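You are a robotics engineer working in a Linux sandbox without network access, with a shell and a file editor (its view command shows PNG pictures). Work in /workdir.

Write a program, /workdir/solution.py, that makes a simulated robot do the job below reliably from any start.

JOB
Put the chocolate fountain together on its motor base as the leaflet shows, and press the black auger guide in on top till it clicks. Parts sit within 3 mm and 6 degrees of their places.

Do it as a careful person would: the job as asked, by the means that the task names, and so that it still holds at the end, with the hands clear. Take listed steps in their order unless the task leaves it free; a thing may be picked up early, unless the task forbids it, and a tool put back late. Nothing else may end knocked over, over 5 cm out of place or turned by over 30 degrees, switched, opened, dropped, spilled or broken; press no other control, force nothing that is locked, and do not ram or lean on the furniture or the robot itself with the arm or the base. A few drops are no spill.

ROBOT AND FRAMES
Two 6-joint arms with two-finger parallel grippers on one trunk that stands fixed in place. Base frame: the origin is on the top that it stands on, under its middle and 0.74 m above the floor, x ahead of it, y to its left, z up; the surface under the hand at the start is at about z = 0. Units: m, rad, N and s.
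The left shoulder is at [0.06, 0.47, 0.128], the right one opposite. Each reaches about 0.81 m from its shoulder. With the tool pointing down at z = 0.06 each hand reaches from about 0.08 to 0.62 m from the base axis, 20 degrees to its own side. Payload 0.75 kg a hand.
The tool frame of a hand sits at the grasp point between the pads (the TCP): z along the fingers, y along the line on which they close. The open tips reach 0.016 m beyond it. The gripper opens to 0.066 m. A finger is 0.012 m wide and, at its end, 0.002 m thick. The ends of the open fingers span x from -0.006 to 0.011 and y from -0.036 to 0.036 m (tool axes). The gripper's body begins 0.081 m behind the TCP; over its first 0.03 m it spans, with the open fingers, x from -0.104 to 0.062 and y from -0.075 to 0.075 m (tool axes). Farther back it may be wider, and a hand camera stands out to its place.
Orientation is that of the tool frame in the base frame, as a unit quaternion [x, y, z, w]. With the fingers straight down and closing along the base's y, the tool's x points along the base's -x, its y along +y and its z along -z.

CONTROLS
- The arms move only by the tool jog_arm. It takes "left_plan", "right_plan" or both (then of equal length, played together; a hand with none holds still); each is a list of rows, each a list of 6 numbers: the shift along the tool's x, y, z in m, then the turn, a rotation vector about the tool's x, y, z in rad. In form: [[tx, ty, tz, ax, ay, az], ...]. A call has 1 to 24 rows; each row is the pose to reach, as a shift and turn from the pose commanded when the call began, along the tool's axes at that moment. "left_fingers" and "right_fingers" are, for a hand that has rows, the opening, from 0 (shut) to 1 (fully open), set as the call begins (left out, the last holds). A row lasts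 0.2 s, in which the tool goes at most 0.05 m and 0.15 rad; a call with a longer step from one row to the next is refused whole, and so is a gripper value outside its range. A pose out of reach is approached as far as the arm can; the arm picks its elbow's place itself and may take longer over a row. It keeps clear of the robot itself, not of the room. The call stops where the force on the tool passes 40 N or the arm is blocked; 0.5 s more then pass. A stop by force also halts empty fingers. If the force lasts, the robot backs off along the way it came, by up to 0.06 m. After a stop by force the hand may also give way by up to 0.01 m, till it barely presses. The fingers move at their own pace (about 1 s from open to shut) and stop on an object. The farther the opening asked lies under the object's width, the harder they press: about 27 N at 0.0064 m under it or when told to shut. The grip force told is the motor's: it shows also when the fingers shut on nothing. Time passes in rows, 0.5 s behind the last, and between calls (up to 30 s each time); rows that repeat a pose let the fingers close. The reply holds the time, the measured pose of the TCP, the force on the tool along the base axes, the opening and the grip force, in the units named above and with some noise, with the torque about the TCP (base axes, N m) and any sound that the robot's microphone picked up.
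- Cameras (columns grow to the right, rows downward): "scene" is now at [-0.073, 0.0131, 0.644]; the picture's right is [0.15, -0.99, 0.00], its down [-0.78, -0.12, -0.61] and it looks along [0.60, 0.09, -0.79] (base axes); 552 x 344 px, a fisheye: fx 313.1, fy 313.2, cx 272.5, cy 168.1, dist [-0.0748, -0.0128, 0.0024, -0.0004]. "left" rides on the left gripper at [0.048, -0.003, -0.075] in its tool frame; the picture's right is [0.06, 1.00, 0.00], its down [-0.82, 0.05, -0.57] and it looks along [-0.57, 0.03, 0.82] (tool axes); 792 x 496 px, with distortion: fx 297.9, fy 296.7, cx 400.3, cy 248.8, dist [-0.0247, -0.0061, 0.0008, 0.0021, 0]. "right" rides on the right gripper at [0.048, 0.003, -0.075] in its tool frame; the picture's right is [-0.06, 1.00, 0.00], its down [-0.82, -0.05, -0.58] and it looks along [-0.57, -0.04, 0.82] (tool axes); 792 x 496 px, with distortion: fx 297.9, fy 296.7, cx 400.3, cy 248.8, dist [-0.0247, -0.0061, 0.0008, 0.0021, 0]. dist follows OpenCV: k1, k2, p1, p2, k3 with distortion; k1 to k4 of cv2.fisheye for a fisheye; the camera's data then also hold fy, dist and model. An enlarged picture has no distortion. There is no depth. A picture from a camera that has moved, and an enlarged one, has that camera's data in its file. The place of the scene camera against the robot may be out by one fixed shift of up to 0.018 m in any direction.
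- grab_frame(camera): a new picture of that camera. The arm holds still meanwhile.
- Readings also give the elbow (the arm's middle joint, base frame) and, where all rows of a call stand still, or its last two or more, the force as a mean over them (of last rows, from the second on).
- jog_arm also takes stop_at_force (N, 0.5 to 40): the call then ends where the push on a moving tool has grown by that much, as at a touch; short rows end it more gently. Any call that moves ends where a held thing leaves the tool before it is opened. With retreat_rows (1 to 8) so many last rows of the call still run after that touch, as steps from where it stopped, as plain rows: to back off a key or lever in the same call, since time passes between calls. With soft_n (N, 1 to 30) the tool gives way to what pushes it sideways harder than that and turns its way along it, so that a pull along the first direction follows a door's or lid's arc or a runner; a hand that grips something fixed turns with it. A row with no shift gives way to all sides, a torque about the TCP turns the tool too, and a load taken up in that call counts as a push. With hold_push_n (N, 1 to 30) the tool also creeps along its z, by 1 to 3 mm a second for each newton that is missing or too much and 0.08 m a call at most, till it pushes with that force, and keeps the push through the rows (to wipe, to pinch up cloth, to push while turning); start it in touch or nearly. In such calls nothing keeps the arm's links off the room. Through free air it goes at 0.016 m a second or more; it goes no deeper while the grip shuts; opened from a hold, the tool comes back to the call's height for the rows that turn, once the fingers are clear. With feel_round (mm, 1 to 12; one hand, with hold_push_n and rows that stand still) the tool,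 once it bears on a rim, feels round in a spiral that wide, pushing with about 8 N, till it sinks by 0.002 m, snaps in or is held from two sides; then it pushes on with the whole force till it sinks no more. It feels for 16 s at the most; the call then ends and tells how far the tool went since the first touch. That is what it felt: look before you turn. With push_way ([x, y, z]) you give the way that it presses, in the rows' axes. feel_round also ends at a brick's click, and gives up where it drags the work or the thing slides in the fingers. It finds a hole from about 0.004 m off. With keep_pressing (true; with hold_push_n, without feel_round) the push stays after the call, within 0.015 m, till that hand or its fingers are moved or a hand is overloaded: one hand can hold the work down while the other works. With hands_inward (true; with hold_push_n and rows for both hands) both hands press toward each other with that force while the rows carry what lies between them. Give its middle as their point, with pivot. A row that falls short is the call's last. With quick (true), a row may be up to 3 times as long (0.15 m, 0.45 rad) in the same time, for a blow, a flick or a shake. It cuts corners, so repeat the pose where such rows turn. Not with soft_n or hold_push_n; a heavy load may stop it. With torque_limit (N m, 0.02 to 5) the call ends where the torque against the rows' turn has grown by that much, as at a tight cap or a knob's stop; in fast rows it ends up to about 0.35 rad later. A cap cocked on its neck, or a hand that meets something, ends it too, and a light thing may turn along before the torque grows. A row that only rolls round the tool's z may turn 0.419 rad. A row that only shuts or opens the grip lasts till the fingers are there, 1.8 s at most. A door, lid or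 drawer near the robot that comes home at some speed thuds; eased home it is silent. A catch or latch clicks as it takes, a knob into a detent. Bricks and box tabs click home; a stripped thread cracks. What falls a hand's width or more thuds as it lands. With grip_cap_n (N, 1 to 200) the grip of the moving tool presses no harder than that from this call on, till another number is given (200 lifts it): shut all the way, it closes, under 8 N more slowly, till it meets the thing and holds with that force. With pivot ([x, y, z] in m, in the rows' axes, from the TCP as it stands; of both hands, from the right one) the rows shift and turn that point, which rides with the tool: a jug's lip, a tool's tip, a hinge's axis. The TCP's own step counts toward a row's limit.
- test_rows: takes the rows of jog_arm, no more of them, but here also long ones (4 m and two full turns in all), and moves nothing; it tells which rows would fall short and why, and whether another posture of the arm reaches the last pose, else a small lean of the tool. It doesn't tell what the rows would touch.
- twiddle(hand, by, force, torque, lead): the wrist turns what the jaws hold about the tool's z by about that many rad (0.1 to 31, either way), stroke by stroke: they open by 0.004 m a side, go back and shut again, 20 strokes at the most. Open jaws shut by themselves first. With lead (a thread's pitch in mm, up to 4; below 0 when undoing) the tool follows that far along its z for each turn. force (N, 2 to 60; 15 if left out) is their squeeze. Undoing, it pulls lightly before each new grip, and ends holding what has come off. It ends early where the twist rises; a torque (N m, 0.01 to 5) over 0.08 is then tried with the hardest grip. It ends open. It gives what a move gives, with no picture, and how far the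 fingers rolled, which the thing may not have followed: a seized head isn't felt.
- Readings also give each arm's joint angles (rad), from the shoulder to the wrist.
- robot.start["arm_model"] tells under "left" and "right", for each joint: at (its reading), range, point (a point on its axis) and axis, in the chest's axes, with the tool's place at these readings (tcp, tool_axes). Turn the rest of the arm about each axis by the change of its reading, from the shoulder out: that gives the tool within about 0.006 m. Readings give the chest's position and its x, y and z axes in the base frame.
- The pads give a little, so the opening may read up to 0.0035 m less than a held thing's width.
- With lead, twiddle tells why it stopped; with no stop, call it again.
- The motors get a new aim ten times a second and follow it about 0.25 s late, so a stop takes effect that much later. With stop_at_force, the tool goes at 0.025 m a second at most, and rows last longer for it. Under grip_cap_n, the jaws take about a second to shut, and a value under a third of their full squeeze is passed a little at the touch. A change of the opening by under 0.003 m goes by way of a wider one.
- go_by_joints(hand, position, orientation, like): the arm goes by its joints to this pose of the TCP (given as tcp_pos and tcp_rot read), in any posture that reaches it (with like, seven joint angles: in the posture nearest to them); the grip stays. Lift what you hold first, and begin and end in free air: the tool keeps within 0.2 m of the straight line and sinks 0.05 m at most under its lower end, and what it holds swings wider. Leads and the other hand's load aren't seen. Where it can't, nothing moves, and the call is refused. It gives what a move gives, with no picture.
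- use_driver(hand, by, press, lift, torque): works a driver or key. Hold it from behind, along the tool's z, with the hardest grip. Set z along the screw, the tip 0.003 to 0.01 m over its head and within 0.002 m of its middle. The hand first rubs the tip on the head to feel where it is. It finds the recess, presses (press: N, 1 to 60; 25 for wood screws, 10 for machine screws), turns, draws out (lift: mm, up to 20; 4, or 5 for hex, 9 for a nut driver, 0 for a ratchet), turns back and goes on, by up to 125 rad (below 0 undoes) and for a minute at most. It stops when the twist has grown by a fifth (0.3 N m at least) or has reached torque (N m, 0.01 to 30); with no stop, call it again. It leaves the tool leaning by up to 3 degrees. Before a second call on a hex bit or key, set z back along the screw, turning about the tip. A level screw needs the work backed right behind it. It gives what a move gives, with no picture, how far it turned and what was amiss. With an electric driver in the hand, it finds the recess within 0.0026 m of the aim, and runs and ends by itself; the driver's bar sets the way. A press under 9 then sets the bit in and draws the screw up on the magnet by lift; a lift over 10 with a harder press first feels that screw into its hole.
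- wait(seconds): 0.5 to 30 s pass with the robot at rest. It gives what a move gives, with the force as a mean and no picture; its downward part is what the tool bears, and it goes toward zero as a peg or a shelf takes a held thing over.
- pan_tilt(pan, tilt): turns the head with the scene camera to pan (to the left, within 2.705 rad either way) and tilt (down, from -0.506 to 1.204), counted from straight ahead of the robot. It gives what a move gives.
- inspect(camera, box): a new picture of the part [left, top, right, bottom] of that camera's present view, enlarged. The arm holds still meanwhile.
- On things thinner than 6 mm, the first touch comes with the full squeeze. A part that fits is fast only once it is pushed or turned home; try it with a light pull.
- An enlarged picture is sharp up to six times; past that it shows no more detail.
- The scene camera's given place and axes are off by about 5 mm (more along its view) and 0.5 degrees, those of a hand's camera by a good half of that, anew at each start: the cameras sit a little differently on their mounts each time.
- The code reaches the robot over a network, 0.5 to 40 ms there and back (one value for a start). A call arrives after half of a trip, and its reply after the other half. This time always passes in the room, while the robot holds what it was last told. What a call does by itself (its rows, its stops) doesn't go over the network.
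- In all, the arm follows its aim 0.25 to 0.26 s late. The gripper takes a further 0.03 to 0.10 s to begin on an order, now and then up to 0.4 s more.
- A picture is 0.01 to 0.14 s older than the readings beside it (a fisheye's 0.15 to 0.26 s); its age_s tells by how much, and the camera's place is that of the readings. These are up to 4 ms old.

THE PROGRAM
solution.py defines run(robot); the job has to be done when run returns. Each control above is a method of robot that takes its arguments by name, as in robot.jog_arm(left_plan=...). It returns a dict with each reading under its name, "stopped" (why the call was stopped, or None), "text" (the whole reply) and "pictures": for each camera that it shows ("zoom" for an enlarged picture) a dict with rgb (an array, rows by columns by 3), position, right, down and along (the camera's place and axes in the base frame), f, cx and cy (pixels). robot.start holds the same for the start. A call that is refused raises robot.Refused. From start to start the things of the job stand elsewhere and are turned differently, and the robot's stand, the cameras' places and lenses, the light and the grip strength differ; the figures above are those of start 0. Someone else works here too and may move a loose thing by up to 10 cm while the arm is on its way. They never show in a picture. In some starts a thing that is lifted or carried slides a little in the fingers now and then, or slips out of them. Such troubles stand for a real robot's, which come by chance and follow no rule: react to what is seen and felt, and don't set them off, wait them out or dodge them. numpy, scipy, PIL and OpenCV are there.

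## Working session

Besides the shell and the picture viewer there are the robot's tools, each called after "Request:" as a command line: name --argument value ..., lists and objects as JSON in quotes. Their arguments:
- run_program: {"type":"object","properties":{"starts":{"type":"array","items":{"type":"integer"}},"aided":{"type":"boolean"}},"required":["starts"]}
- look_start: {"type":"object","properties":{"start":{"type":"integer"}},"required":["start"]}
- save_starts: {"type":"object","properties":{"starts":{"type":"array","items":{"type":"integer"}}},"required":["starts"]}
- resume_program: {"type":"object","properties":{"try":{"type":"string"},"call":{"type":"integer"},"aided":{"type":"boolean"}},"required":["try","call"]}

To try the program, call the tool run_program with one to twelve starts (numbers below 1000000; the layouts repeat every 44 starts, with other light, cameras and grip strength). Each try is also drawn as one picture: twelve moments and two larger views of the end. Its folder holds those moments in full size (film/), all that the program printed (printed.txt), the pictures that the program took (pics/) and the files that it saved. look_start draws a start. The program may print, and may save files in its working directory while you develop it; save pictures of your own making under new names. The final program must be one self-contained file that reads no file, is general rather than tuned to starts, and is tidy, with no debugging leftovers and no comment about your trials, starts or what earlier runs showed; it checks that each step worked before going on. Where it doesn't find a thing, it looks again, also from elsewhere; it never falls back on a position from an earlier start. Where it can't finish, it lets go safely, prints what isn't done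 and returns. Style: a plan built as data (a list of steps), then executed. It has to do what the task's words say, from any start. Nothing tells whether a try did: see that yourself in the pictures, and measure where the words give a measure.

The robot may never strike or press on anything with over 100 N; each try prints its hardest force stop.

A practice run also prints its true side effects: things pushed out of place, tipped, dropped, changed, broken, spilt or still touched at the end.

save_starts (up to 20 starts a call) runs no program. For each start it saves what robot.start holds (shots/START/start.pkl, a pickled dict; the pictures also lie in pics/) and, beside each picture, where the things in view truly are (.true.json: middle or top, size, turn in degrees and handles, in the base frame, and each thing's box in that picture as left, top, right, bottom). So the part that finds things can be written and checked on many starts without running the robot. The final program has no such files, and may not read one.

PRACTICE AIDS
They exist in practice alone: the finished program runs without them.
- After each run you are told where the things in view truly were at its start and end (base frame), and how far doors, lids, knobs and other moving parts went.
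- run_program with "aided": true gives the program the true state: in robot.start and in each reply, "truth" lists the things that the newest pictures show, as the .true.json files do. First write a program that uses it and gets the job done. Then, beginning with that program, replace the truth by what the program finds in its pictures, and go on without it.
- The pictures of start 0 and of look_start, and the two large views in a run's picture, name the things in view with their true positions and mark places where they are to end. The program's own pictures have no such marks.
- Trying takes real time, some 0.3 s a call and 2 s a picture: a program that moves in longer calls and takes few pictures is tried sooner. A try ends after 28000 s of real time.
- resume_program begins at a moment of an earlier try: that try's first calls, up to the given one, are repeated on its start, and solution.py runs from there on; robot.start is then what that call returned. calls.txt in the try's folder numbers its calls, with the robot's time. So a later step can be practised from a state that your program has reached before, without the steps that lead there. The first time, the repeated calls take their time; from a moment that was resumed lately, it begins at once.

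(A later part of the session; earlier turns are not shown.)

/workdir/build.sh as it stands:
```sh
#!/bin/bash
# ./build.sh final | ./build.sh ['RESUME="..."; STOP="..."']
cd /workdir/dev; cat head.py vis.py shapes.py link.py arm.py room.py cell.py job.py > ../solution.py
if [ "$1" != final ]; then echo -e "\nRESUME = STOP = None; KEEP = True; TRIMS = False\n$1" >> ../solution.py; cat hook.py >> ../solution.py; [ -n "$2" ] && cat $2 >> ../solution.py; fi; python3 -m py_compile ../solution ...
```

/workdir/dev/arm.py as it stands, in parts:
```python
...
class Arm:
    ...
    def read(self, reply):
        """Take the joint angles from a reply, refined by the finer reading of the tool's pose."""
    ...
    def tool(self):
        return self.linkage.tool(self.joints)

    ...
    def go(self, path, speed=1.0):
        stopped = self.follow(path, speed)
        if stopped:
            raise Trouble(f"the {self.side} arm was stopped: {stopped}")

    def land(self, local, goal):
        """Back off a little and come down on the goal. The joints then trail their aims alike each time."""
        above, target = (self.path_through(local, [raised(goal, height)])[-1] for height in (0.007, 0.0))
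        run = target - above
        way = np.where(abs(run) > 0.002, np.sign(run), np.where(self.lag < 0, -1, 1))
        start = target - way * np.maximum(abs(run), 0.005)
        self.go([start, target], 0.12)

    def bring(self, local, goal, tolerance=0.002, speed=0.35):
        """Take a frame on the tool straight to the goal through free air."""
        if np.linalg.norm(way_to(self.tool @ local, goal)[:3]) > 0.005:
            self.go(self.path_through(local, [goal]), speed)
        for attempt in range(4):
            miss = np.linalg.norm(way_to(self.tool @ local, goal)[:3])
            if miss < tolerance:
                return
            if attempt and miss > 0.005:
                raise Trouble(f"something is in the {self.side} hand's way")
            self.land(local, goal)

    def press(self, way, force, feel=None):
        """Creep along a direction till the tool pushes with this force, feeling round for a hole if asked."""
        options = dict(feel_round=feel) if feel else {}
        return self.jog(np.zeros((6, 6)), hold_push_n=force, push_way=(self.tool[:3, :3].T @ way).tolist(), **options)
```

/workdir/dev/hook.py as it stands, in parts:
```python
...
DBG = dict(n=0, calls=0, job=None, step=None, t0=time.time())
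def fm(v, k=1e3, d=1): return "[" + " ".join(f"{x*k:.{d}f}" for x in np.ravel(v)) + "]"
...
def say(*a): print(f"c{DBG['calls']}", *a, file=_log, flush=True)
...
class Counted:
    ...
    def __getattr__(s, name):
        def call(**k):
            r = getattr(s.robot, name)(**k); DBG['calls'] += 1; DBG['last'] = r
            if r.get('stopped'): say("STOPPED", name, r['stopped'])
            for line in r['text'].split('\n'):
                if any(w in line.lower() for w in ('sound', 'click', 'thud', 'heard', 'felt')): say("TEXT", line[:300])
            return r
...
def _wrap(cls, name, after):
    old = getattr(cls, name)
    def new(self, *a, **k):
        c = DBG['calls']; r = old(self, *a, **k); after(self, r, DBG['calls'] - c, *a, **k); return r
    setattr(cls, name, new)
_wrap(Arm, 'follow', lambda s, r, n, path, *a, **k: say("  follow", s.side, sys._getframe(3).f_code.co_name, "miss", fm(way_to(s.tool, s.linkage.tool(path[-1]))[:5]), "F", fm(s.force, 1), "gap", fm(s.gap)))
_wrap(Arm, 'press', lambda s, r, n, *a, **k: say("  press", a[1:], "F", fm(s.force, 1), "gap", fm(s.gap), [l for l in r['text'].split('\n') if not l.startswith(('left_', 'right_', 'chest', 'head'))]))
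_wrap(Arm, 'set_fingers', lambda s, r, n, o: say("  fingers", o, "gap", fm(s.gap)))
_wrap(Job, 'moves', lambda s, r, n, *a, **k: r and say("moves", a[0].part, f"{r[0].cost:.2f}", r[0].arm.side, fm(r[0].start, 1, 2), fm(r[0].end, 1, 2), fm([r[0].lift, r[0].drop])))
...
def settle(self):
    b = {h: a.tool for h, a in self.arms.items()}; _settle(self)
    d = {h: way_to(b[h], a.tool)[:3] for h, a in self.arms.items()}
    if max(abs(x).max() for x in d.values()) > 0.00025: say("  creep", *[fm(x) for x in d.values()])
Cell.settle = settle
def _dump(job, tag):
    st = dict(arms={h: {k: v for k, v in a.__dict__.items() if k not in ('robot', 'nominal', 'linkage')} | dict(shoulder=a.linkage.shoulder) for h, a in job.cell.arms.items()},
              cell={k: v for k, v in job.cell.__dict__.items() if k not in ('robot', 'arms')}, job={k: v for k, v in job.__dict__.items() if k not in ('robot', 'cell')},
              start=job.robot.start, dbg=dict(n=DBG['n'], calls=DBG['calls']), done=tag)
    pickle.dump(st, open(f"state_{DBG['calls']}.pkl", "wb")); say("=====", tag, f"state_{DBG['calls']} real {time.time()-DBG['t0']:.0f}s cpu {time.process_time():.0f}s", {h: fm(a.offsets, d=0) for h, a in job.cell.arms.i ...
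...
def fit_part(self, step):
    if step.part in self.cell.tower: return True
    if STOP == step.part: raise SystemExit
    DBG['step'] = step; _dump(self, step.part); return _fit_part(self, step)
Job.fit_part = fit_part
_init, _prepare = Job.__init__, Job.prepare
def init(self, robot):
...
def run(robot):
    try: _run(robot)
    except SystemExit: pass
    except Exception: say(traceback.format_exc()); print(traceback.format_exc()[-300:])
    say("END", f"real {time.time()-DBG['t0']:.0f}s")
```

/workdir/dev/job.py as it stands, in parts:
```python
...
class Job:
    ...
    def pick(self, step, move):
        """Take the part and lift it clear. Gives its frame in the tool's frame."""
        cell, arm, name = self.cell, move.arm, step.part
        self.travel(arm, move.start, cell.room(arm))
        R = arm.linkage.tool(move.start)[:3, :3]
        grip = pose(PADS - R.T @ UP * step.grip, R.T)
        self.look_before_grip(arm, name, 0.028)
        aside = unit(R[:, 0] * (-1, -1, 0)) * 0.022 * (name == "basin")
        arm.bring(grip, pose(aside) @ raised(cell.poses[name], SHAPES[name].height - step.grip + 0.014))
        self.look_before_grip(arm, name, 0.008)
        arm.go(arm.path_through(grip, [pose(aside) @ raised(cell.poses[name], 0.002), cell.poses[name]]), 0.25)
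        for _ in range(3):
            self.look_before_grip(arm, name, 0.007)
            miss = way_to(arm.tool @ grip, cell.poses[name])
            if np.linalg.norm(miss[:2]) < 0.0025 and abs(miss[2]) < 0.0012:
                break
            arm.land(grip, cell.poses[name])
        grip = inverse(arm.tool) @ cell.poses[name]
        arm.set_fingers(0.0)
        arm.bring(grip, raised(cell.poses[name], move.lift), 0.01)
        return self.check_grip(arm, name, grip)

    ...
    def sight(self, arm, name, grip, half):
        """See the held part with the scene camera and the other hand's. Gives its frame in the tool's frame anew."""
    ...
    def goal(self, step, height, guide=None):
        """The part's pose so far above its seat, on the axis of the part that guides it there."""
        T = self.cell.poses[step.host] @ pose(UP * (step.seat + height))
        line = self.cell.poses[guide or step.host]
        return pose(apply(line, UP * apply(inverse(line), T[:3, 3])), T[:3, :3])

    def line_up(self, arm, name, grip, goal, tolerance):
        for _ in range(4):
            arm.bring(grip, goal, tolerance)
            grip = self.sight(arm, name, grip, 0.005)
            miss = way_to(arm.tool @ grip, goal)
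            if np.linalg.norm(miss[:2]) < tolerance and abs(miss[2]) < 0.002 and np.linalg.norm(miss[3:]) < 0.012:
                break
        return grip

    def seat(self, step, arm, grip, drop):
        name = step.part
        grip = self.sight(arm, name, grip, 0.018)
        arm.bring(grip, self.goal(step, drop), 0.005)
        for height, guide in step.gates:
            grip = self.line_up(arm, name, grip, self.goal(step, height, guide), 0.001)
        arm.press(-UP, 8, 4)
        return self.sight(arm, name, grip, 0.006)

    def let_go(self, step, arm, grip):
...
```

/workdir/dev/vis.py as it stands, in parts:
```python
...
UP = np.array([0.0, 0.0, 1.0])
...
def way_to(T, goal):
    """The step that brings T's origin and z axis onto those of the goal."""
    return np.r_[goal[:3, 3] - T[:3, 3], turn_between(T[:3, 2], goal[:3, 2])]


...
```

View /workdir/v/a.png

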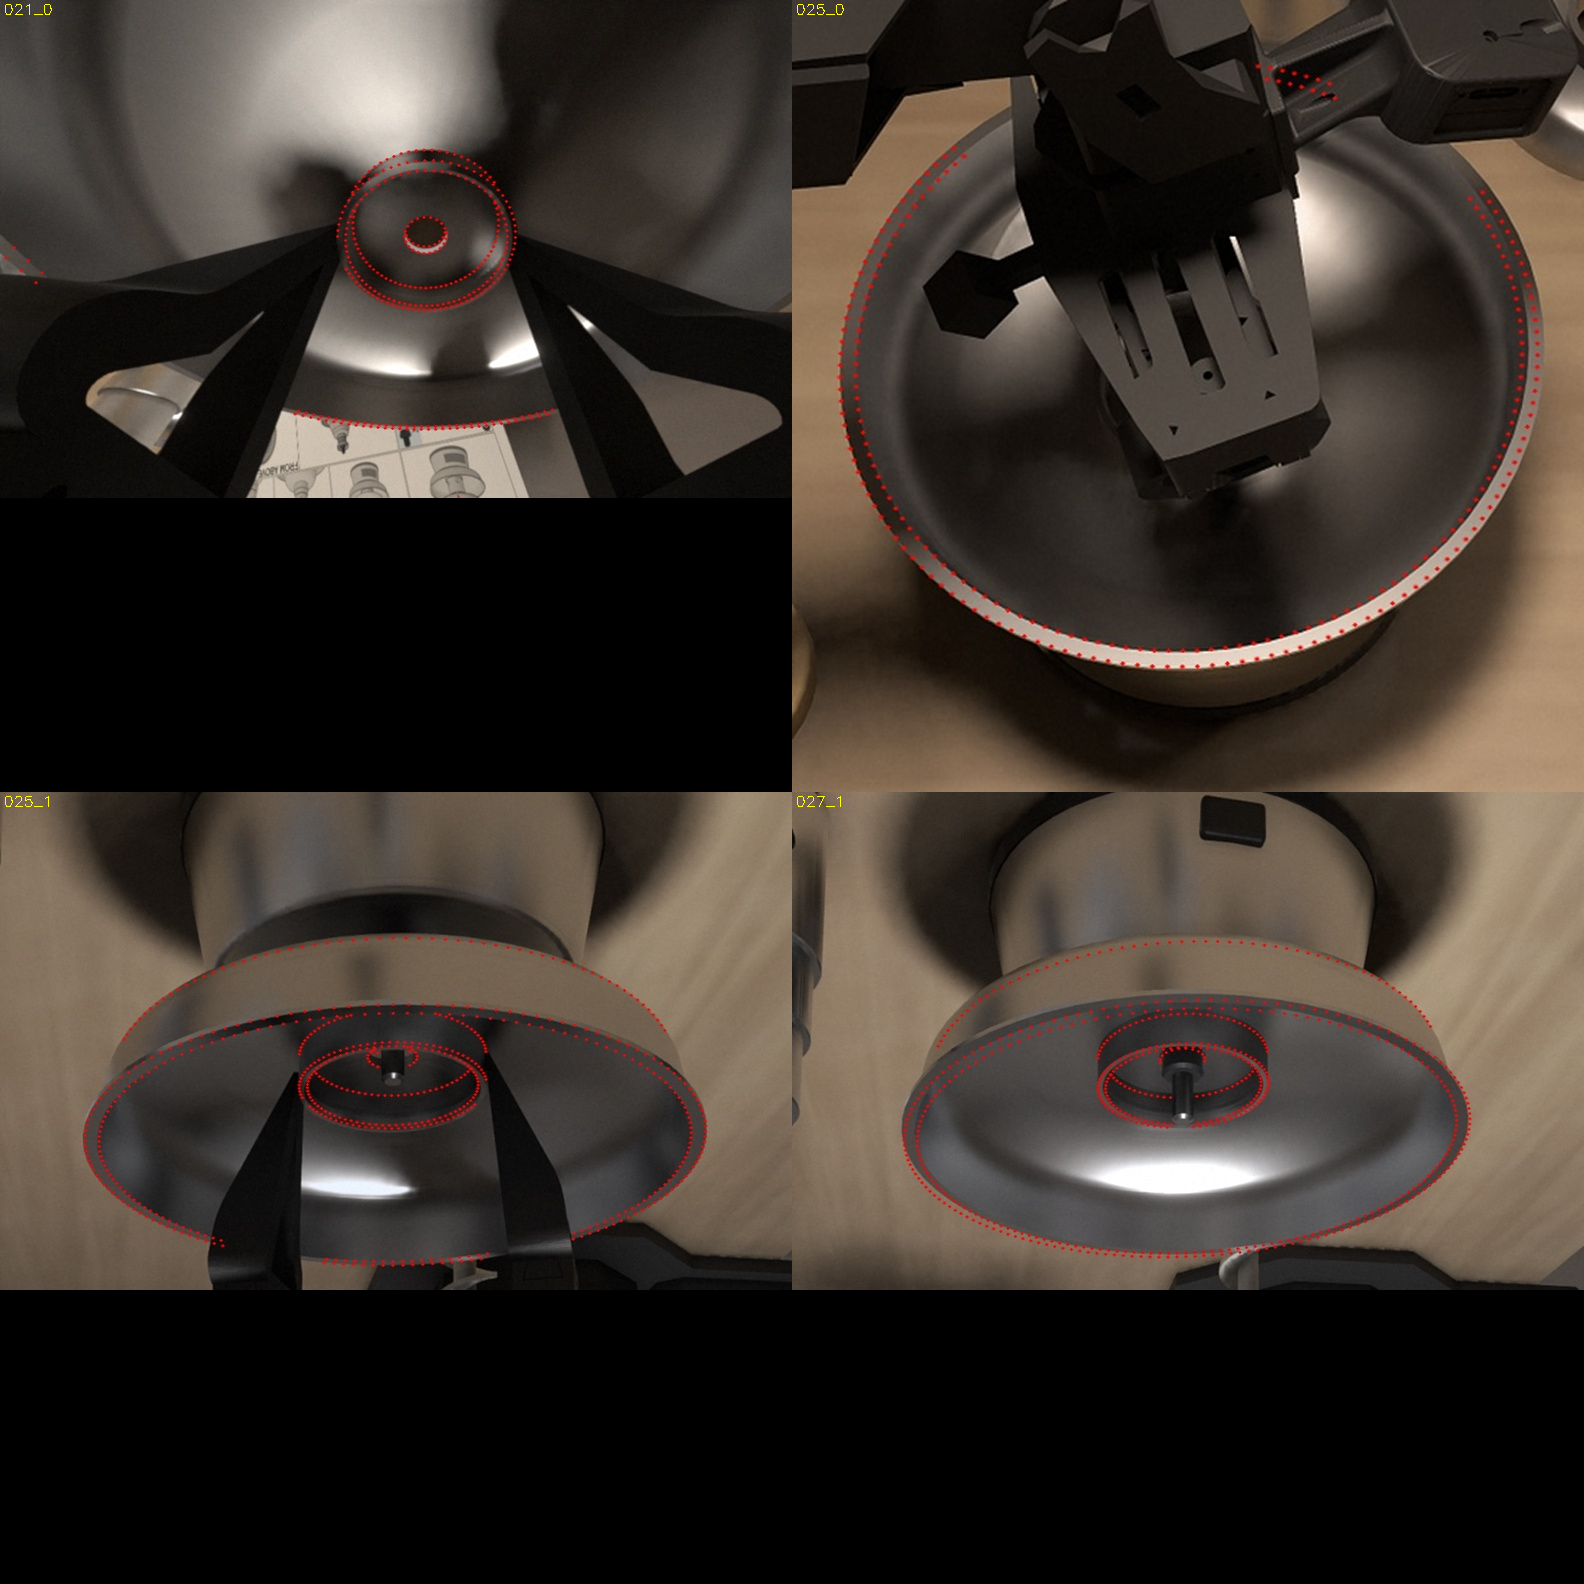

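```bash
cd /workdir; d=runs/015_start3; ls $d $d/pics | head -40; ls $d/pics | wc -l; ls -l --time-style=full-iso $d/dbg/*.pkl | awk '{print $7,$9}' | cut -c1-60; ls -ld --time-style=full-iso runs/006*/survey.pkl | awk '{print $7,$9}'; nproc
```

```text
runs/015_start3:
calls.txt
dbg
dbg.txt
film
film.png
pics
printed.txt
solution.py
state_22.pkl
state_84.pkl

runs/015_start3/pics:
024_zoom.json
024_zoom.png
028_zoom.json
028_zoom.png
030_zoom.json
030_zoom.png
031_zoom.json
031_zoom.png
035_zoom.json
035_zoom.png
041_zoom.json
041_zoom.png
044_zoom.json
044_zoom.png
048_zoom.json
048_zoom.png
051_zoom.json
051_zoom.png
056_zoom.json
056_zoom.png
060_zoom.json
060_zoom.png
061_zoom.json
061_zoom.png
071_zoom.json
071_zoom.png
072_zoom.json
52
05:58:18.898357131 runs/015_start3/dbg/013.pkl
05:58:22.382108162 runs/015_start3/dbg/014.pkl
05:58:23.950140639 runs/015_start3/dbg/015.pkl
05:58:31.348017654 runs/015_start3/dbg/016.pkl
05:58:39.115835627 runs/015_start3/dbg/017.pkl
05:58:44.272125931 runs/015_start3/dbg/018.pkl
05:58:49.149386308 runs/015_start3/dbg/019.pkl
05:58:53.436933697 runs/015_start3/dbg/020.pkl
05:59:04.281031646 runs/015_start3/dbg/021.pkl
05:59:14.617828429 runs/015_start3/dbg/022.pkl
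05:59:35.480935948 runs/015_start3/dbg/023.pkl
05:59:53.081496924 runs/015_start3/dbg/024.pkl
06:00:04.325031349 runs/015_start3/dbg/025.pkl
06:00:17.471824569 runs/015_start3/dbg/026.pkl
06:00:28.937005413 runs/015_start3/dbg/027.pkl
06:00:30.646595341 runs/015_start3/dbg/028.pkl
06:00:35.090396992 runs/015_start3/dbg/029.pkl
06:00:36.827084700 runs/015_start3/dbg/030.pkl
06:00:44.054627620 runs/015_start3/dbg/031.pkl
04:51:03.419824137 runs/006_start0/survey.pkl
04:51:32.603825533 runs/006_start1/survey.pkl
04:51:26.331825233 runs/006_start10/survey.pkl
04:51:32.711825538 runs/006_start17/survey.pkl
04:51:07.419824329 runs/006_start2/survey.pkl
04:51:29.935825405 runs/006_start21/survey.pkl
04:51:05.679824245 runs/006_start5/survey.pkl
04:51:04.079824169 runs/006_start8/survey.pkl
2
```

```bash
cd /workdir; python3 - <<'EOF'
s=open('dev/arm.py').read()
s=s.replace('''    def land(self, local, goal):''','''    def gauge(self):
        """Measure each joint's slack under the present load, by a small swing up and back."""
        swing = np.array([0.012, 0.016, 0.016, 0.016, -0.016, 0.016])
        for _ in range(2):
            self.go([self.joints - swing], 0.15)
            before = self.q
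            self.go([self.joints + swing], 0.15)
            short = 1 - (self.q - before) / swing
            self.slack = np.clip(self.slack + short * abs(swing) / 2, 0.001, 0.03)
            self.lag = np.sign(swing) * self.slack
            if short.max() < 0.75:
                break

    def land(self, local, goal):''')
s=s.replace("if attempt and miss > 0.005:","if attempt > 1 and miss > 0.006:")
open('dev/arm.py','w').write(s)
j=open('dev/job.py').read()
j=j.replace('''        R = arm.linkage.tool(move.start)[:3, :3]
''','''        arm.gauge()
        R = arm.linkage.tool(move.start)[:3, :3]
''')
j=j.replace('''        name = step.part
        grip = self.sight(arm, name, grip, 0.018)
''','''        name = step.part
        arm.gauge()
        grip = self.sight(arm, name, grip, 0.018)
''')
j=j.replace("step.grip + 0.014))","step.grip + 0.014), 0.004)")
open('dev/job.py','w').write(j)
h=open('dev/hook.py').read()
h=h.replace("_wrap(Arm, 'press'","_wrap(Arm, 'gauge', lambda s, r, n: say('  gauge', n, fm(s.slack), 'q', fm(s.q, 1, 2)))\n_wrap(Arm, 'press'")
h=h.replace("""lambda s, r, n, path, *a, **k: say("  follow",""","""lambda s, r, n, path, *a, **k: sys._getframe(3).f_code.co_name not in ('gauge', 'travel') and say(" ",""")
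h=h.replace("""[l for l in r['text'].split('\\n') if not l.startswith(('left_', 'right_', 'chest', 'head'))]""","""[l for l in r['text'].split('\\n') if 'first touch' in l]""")
h=h.replace("r['stopped'])\n","r['stopped'].replace('; the commanded pose is now the measured one', ''))\n")
h=h.replace("print(traceback.format_exc()[-300:])","print('EXC')").replace("say(traceback.format_exc())","say(' / '.join(l.strip() for l in traceback.format_exc().split('\\n') if l.startswith('  File') or not l.startswith(' ')).replace('File \"solution.py\", ', ''))")
h=h.replace("> 0.00025","> 0.0008")
open('dev/hook.py','w').write(h)
EOF
cat > last.sh <<'EOF'
#!/bin/bash
d=$(ls -d /workdir/runs/* | tail -1); echo $d; cat $d/dbg.txt | cut -c1-${1:-230}
EOF
chmod +x last.sh; ./build.sh 'RESUME="/workdir/runs/015_start3/state_84.pkl"; STOP="large tier"'
```

```text
(no output)
```

Request:
resume_program --try "015_start3" --call 84

```text
start 3: the program ran to its end; ended at 272 s after 128 calls; force stops 0; side effects: none; picture: runs/016_start3/film.png
truly, at the start (base frame, m): fountain motor base middle [0.223, 0.036, 0.046], turned 176.0 degrees; fountain basin middle [0.383, 0.26, 0.021], turned -87.0 degrees; auger middle [0.164, 0.197, 0.083], turned -112.0 degrees; fountain column middle [0.381, 0.01, 0.074], turned -124.0 degrees; large tier middle [0.497, -0.316, 0.017], turned -11.0 degrees; medium tier middle [0.413, -0.122, 0.017], turned -94.0 degrees; small tier middle [0.272, -0.251, 0.017], turned 114.0 degrees; crown middle [0.041, -0.138, 0.011], turned 175.0 degrees; auger guide middle [0.269, -0.122, 0.017], turned -78.0 degrees; purple tea tin middle [0.345, -0.44, 0.03], turned -65.0 degrees; green tea tin middle [0.435, -0.44, 0.03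], turned -92.0 degrees; auger stand middle [0.164, 0.197, 0.015], turned -112.0 degrees; red tea tin middle [0.345, -0.525, 0.03], turned -74.0 degrees; yellow tea tin middle [0.435, -0.525, 0.03], turned -101.0 degrees; leaflet middle [0.619, 0.01, 0.133], turned -90.0 degrees; tea scoop middle [0.245, -0.53, 0.009], turned -90.0 degrees
truly, at the end (base frame, m): fountain motor base middle [0.223, 0.036, 0.046], turned 176.0 degrees; fountain basin middle [0.224, 0.035, 0.083], turned -124.0 degrees; auger middle [0.223, 0.036, 0.145], turned -123.0 degrees; fountain column middle [0.223, 0.035, 0.14], turned -146.0 degrees; large tier middle [0.497, -0.316, 0.017], turned -11.0 degrees; medium tier middle [0.413, -0.122, 0.017], turned -94.0 degrees; small tier middle [0.272, -0.251, 0.017], turned 114.0 degrees; crown middle [0.041, -0.138, 0.011], turned 175.0 degrees; auger guide middle [0.269, -0.122, 0.017], turned -78.0 degrees; purple tea tin middle [0.345, -0.44, 0.03], turned -65.0 degrees; green tea tin middle [0.435, -0.44, 0.03], turned -92.0 degrees; red tea tin middle [0.345, -0.525, 0.03], turned -74.0 degrees; tea scoop middle [0.245, -0.53, 0.009], turned -90.0 degrees; auger stand middle [0.163, 0.198, 0.015], turned -112.0 degrees; yellow tea tin middle [0.435, -0.525, 0.03], turned -101.0 degrees; blue tea tin middle [0.345, -0.61, 0.03], turned -83.0 degrees
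```

```bash
cd /workdir; ./last.sh
```

```text
/workdir/runs/016_start3
c84 ===== auger state_84 real 126s cpu 0s {'left': '[4 1 14 16 -7 3]', 'right': '[-3 -6 -7 75 -3 -13]'}
c85 #28 follow_tower Stack score 0.67 n686 moved [-0.1 0.1 0.3 -2.2 -0.1] sd [0.2 0.2 0.3 2.6 1.9] 0.1s
c85 moves auger 0.41 right [1.42 0.63 0.90 0.00 0.77 -0.00] [1.27 0.07 1.54 0.00 0.69 0.00] [60.0 60.2]
c87 #29 train_on_tower Stack score 0.58 n654 moved [1.7 4.6 -3.1 7.3 46.9] sd [0.3 0.7 0.4 2.2 2.7] 0.2s
c88 #30 train_on_tower Stack score 0.54 n771 moved [0.1 -0.3 0.1 -1.4 -0.0] sd [0.2 0.5 0.3 1.4 1.8] 0.1s
c91   gauge 2 [3.9 10.7 9.1 2.0 1.0 2.0] q [1.42 0.65 0.90 -0.09 0.79 0.02]
c93 #31 look_before_grip auger score 0.70 n169 moved [-10.0 6.0 9.6 19.7 10.7] sd [0.4 1.2 0.4 7.7 3.5] 0.1s
c94   right bring miss [-0.4 -0.4 4.9 9.8 0.1] F [2.9 14.8 1.2] gap [66.0]
c95   right land miss [1.7 -1.0 -4.4 -11.8 1.8] F [1.0 2.8 3.0] gap [66.0]
c96   right land miss [-0.8 1.5 -0.6 2.3 -1.0] F [-0.5 -1.0 2.6] gap [66.0]
c98 #32 look_before_grip auger score 0.71 n237 moved [-0.4 -0.5 0.3 -4.0 0.7] sd [0.3 0.4 0.2 3.6 2.2] 0.1s
c99   right pick miss [0.1 0.5 -1.9 -1.1 1.4] F [0.9 2.6 3.1] gap [66.0]
c101 #33 look_before_grip auger score 0.76 n306 moved [0.0 0.0 0.0 0.3 -0.3] sd [0.2 0.3 0.1 3.0 2.0] 0.1s
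c102   right land miss [-2.3 -0.7 1.1 -0.9 0.5] F [0.9 0.5 3.3] gap [66.0]
c104 #34 look_before_grip auger score 0.72 n308 moved [-0.3 -0.1 -0.2 -0.1 0.4] sd [0.2 0.3 0.1 3.0 2.0] 0.1s
c105   right land miss [1.3 0.1 0.5 -1.0 -0.7] F [0.7 0.4 2.6] gap [66.0]
c107 #35 look_before_grip auger score 0.76 n315 moved [0.0 0.2 0.3 0.5 -0.0] sd [0.2 0.3 0.1 3.1 2.0] 0.1s
c108   right land miss [0.0 0.1 -0.7 -1.7 -1.1] F [1.5 2.0 2.8] gap [66.0]
c109   fingers 0.0 gap [8.3]
c110   right bring miss [0.9 -0.5 0.5 3.2 -2.9] F [-1.2 -11.1 -4.2] gap [8.3]
c112 #36 check_grip auger score 0.73 n272 moved [1.2 2.2 2.2 19.5 -6.8] sd [0.2 0.3 0.2 3.0 2.6] 0.1s
c115   gauge 2 [2.3 7.9 10.2 1.0 2.0 2.2] q [1.27 0.05 1.57 -0.06 0.67 0.02]
c118 #37 sight auger score 0.43 n726 moved [-2.7 -1.8 -1.6 4.6 -4.2] sd [0.2 0.2 0.3 2.3 2.8] 0.2s SEAT [1.35 -2.97 60.04 33.49 -14.37]
c119   right bring miss [0.4 0.4 -1.1 -1.9 -1.8] F [0.8 1.6 2.6] gap [8.3]
c120   right land miss [0.3 -1.2 1.5 4.1 2.5] F [1.0 1.0 3.1] gap [8.3]
c121   right land miss [-0.7 -0.6 0.5 0.5 -1.1] F [0.9 1.4 1.8] gap [8.3]
c124 #38 sight auger score 0.47 n821 moved [0.9 -0.3 0.4 -8.9 -14.5] sd [0.1 0.1 0.2 2.0 1.9] 0.1s SEAT [1.24 0.37 23.65 -9.01 -12.47]
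c125   right land miss [0.3 0.4 -2.4 -2.6 0.2] F [0.6 -0.4 1.5] gap [8.3]
c126   right land miss [-0.7 -0.6 0.6 -3.8 2.6] F [1.6 0.4 3.6] gap [8.3]
c127   right land miss [1.0 0.3 0.5 4.4 -6.4] F [0.0 2.0 2.8] gap [8.3]
c128   right land miss [-1.0 0.3 0.4 -3.1 4.2] F [1.3 1.5 2.7] gap [8.3]
c131 #39 sight auger score 0.48 n817 moved [-0.2 0.1 -0.0 -0.2 0.9] sd [0.1 0.1 0.2 1.9 1.7] 0.1s SEAT [1.85 -0.09 23.23 1.03 -5.89]
c132   right land miss [-0.1 0.4 -0.8 3.3 -0.1] F [2.2 0.4 3.5] gap [8.3]
c133   right land miss [0.5 -2.0 -0.8 -1.3 -0.5] F [2.2 0.9 2.6] gap [8.3]
c134   right land miss [0.4 0.8 1.9 4.8 -2.0] F [2.1 1.8 3.3] gap [8.3]
c135   right land miss [-0.4 1.1 -2.2 -3.6 1.5] F [1.6 1.5 3.0] gap [8.3]
c138 #40 sight auger score 0.47 n822 moved [-1.1 0.2 1.8 8.7 7.8] sd [0.1 0.1 0.4 1.8 1.8] 0.1s SEAT [-0.44 -0.39 27.67 11.60 5.76]
c139   right land miss [0.8 -0.4 0.7 -4.3 -0.3] F [0.1 0.5 3.4] gap [8.3]
c140   right land miss [-0.5 0.5 0.7 4.1 -0.6] F [0.1 -0.3 2.8] gap [8.3]
c141   right land miss [1.1 -0.8 -0.5 -0.6 2.0] F [1.3 1.7 2.4] gap [8.3]
c142   right land miss [-0.9 -0.6 0.1 -0.6 -0.5] F [1.4 0.8 2.6] gap [8.3]
c145 #41 sight auger score 0.47 n826 moved [1.1 -0.4 -2.0 -10.3 -6.7] sd [0.1 0.1 0.2 1.9 1.8] 0.1s SEAT [2.02 0.19 21.45 -10.03 -7.12]
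c146 STOPPED jog_arm stopped in row 6 (right hand): it sank and bears again, or is held from two sides
c146   press (8, 4) F [-1.0 -4.4 -3.8] gap [8.3] ['the right tool went since the first touch: [0.0011, -0.0075, -0.0141]']
c149 #42 sight auger score 0.52 n812 moved [-4.4 2.1 1.8 16.4 38.7] sd [0.1 0.1 0.2 2.4 1.8] 0.1s SEAT [-0.31 -0.23 5.73 20.17 31.49]
c150   fingers 1.0 gap [65.5]
c151   right bring miss [-1.5 0.4 -12.0 -22.5 7.0] F [-1.0 0.7 -4.3] gap [65.5]
c152   right land miss [-0.3 0.4 -2.1 -2.1 1.9] F [1.9 7.1 4.0] gap [65.5]
c155 #43 inspect auger score 0.53 n862 moved [-0.5 0.0 -4.9 -16.8 -38.4] sd [0.1 0.1 0.2 1.3 1.6] 0.1s SEAT [-0.85 -0.21 0.82 3.36 -6.93]
c155 ===== column state_155 real 310s cpu 4s {'left': '[5 -6 17 11 -9 65]', 'right': '[-16 3 -0 80 0 -24]'}
c156 #44 follow_tower Stack score 0.71 n749 moved [-0.1 0.0 0.2 -0.6 0.9] sd [0.2 0.1 0.3 1.7 1.7] 0.1s
c156 moves column 0.08 left [-0.95 0.46 0.85 0.00 1.41 -0.00] [-1.20 0.20 0.84 0.00 1.68 -0.00] [133.0 179.6]
c158 #45 train_on_tower Stack score 0.59 n703 moved [-2.6 -2.9 0.0 -8.6 23.3] sd [0.3 1.0 0.4 2.7 2.6] 0.2s
c159 #46 train_on_tower Stack score 0.56 n884 moved [-0.1 -0.4 0.1 -0.5 1.0] sd [0.2 0.6 0.3 1.7 1.6] 0.1s
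c162   gauge 2 [3.5 10.9 4.4 4.9 1.0 2.1] q [-0.96 0.49 0.81 0.00 1.43 -0.07]
c164 #47 look_before_grip column score 0.78 n328 moved [3.7 0.2 -1.7 7.2 -14.7] sd [0.6 0.6 0.3 5.3 4.2] 0.2s
c165   left bring miss [-1.1 -0.2 -1.7 -3.4 -3.4] F [6.5 -8.9 2.5] gap [66.0]
c167 #48 look_before_grip column score 0.69 n674 moved [-0.6 0.5 0.2 1.9 -1.0] sd [0.1 0.1 0.1 1.6 1.4] 0.1s
c168   left pick miss [-0.3 0.8 0.9 2.3 3.4] F [2.1 -1.1 3.0] gap [66.0]
c170 #49 look_before_grip column score 0.63 n703 moved [-0.2 0.4 0.2 0.2 1.0] sd [0.1 0.1 0.1 1.4 1.4] 0.1s
c171   left land miss [-0.0 -0.8 1.5 -0.0 5.7] F [0.1 1.8 1.5] gap [66.0]
c173 #50 look_before_grip column score 0.61 n694 moved [-0.2 0.1 -0.2 0.3 0.3] sd [0.1 0.1 0.1 1.5 1.4] 0.1s
c174   left land miss [-0.3 0.3 -1.7 5.4 -3.3] F [0.6 0.6 2.9] gap [66.0]
c176 #51 look_before_grip column score 0.61 n705 moved [0.0 -0.2 0.2 -0.4 -0.3] sd [0.1 0.1 0.1 1.5 1.4] 0.1s
c177   left land miss [0.5 -0.0 -0.4 -6.0 0.8] F [1.2 1.4 2.2] gap [66.0]
c178   fingers 0.0 gap [39.8]
c179   left bring miss [2.2 -0.3 7.0 -8.7 -17.6] F [-8.7 11.2 -10.0] gap [39.8]
c181 #52 check_grip column score 0.65 n664 moved [-0.1 0.4 0.2 1.9 -5.2] sd [0.1 0.1 0.1 2.5 2.7] 0.2s
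c184   gauge 2 [2.8 10.9 4.9 3.5 1.0 4.0] q [-1.22 0.20 0.83 0.02 1.68 -0.06]
c187 #53 sight column score 0.52 n805 moved [1.5 2.0 -2.2 0.2 -10.8] sd [0.3 0.2 0.1 6.1 2.9] 0.3s SEAT [3.77 4.02 179.68 -8.19 -12.08]
c188   left bring miss [1.4 -0.4 2.8 -3.0 -3.6] F [-3.9 8.7 -12.3] gap [39.8]
c189   left bring miss [-0.3 2.0 -1.1 5.6 -2.4] F [3.5 -10.4 3.4] gap [39.8]
c190   left land miss [-1.6 -1.0 -0.3 -2.8 6.5] F [2.9 -11.5 4.3] gap [39.8]
c191   left land miss [0.8 0.4 -1.4 -1.5 -7.7] F [3.2 -11.3 5.5] gap [39.8]
c192   left land miss [0.1 -0.2 1.2 3.8 7.3] F [3.2 -12.0 5.0] gap [39.8]
c193   left land miss [0.3 0.5 -0.4 -4.8 -0.8] F [2.5 -9.7 5.1] gap [39.8]
c196 #54 sight column score 0.49 n1044 moved [-0.4 -0.6 1.1 -0.7 -0.5] sd [0.2 0.1 0.1 3.7 2.5] 0.1s SEAT [-2.30 0.16 155.45 4.59 -0.12]
c197   left bring miss [-0.4 0.8 0.6 3.5 -1.7] F [-0.2 0.1 0.2] gap [39.8]
c198   left land miss [1.1 0.3 -1.4 2.5 0.4] F [0.1 -1.7 0.9] gap [39.5]
c199   left land miss [-1.1 -0.1 0.2 -3.0 -1.4] F [0.3 -1.6 1.4] gap [39.5]
c200   left land miss [0.7 0.0 0.0 0.3 1.3] F [0.2 -0.7 0.9] gap [39.5]
c203 #55 sight column score 0.50 n1225 moved [0.2 0.1 0.6 11.0 -0.5] sd [0.1 0.1 0.1 3.9 3.4] 0.1s SEAT [-0.66 0.18 16.23 11.48 -1.76]
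c204   press (8, 4) F [-3.6 9.3 10.2] gap [39.5] ['the left tool went since the first touch: [0.0026, -0.0035, -0.001]']
c207 #56 sight column score 0.45 n1023 moved [-4.8 8.6 0.4 45.9 34.3] sd [0.2 0.1 0.1 1.8 7.1] 0.1s SEAT [-0.38 -0.93 -0.22 31.03 21.97]
c208   fingers 1.0 gap [66.0]
c209   left bring miss [-1.0 -0.4 1.6 -5.1 3.2] F [-3.3 6.8 -6.4] gap [66.0]
c212 #57 inspect column score 0.64 n1334 moved [-0.3 0.4 -0.6 -33.8 -11.1] sd [0.1 0.1 0.1 1.6 1.3] 0.1s SEAT [-0.70 -0.50 -0.84 -2.74 10.88]
c212 END real 490s
```

```bash
cd /workdir
python3 - <<'EOF'
j=open('dev/job.py').read()
j=j.replace('''        arm.press(-UP, 8, 4)
        return self.sight(arm, name, grip, 0.006)
''','''        for feel in (None, 3, 4):
            arm.press(-UP, 8 if name != "auger guide" else 25, feel)
            grip = self.sight(arm, name, grip, 0.006)
            if way_to(self.goal(step, 0.0), arm.tool @ grip)[2] < 0.003:
                break
        return grip
''')
j=j.replace("for _ in range(4):\n            arm.bring(grip, goal, tolerance)","for _ in range(2):\n            arm.bring(grip, goal, tolerance)")
j=j.replace("abs(miss[2]) < 0.0012","abs(miss[2]) < 0.0018")
j=j.replace("        grip = self.sight(arm, name, grip, 0.018)\n","        grip = self.sight(arm, name, grip, 0.018)\n")
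open('dev/job.py','w').write(j)
s=open('dev/arm.py').read()
s=s.replace("np.zeros((6, 6)), hold_push_n","np.zeros((6 if feel else 18, 6)), hold_push_n")
s=s.replace('''            miss = np.linalg.norm(way_to(self.tool @ local, goal)[:3])
''','''            miss = np.linalg.norm(way_to(self.tool @ local, goal)[:3] * (1, 1, 0.5))
''')
open('dev/arm.py','w').write(s)
EOF
sed -i 's/    if STOP == step.part: raise SystemExit\n//' dev/hook.py; python3 - <<'EOF'
h=open('/workdir/dev/hook.py').read()
h=h.replace('''    if STOP == step.part: raise SystemExit
    DBG['step'] = step; _dump(self, step.part); return''','''    DBG['step'] = step; _dump(self, step.part)
    if STOP == step.part: raise SystemExit
    return''')
open('/workdir/dev/hook.py','w').write(h)
EOF
./build.sh 'RESUME="/workdir/runs/016_start3/state_155.pkl"'
```

```text
(no output)
```

Request:
resume_program --try "016_start3" --call 155

```text
start 3: the program ran to its end; ended at 525 s after 270 calls; force stops 0; side effects: none; picture: runs/017_start3/film.png
truly, at the start (base frame, m): fountain motor base middle [0.223, 0.036, 0.046], turned 176.0 degrees; fountain basin middle [0.383, 0.26, 0.021], turned -87.0 degrees; auger middle [0.164, 0.197, 0.083], turned -112.0 degrees; fountain column middle [0.381, 0.01, 0.074], turned -124.0 degrees; large tier middle [0.497, -0.316, 0.017], turned -11.0 degrees; medium tier middle [0.413, -0.122, 0.017], turned -94.0 degrees; small tier middle [0.272, -0.251, 0.017], turned 114.0 degrees; crown middle [0.041, -0.138, 0.011], turned 175.0 degrees; auger guide middle [0.269, -0.122, 0.017], turned -78.0 degrees; purple tea tin middle [0.345, -0.44, 0.03], turned -65.0 degrees; green tea tin middle [0.435, -0.44, 0.03], turned -92.0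 degrees; auger stand middle [0.164, 0.197, 0.015], turned -112.0 degrees; red tea tin middle [0.345, -0.525, 0.03], turned -74.0 degrees; yellow tea tin middle [0.435, -0.525, 0.03], turned -101.0 degrees; leaflet middle [0.619, 0.01, 0.133], turned -90.0 degrees; tea scoop middle [0.245, -0.53, 0.009], turned -90.0 degrees
truly, at the end (base frame, m): fountain motor base middle [0.224, 0.036, 0.046], turned 176.0 degrees; fountain basin middle [0.224, 0.036, 0.083], turned -124.0 degrees; auger middle [0.224, 0.036, 0.145], turned -117.0 degrees; fountain column middle [0.224, 0.037, 0.14], turned -141.0 degrees; large tier middle [0.225, 0.037, 0.124], turned 39.0 degrees; medium tier middle [0.224, 0.036, 0.15], turned -67.0 degrees; small tier middle [0.224, 0.037, 0.176], turned 124.0 degrees; crown middle [0.223, 0.037, 0.211], turned -136.0 degrees; auger guide middle [0.224, 0.037, 0.223], turned -67.0 degrees; purple tea tin middle [0.345, -0.44, 0.03], turned -65.0 degrees; green tea tin middle [0.435, -0.44, 0.03], turned -92.0 degrees; red tea tin middle [0.345, -0.525, 0.03], turned -74.0 degrees; tea scoop middle [0.245, -0.53, 0.009], turned -90.0 degrees; auger stand middle [0.163, 0.198, 0.015], turned -112.0 degrees; yellow tea tin middle [0.435, -0.525, 0.03], turned -101.0 degrees; blue tea tin middle [0.345, -0.61, 0.03], turned -83.0 degrees
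```

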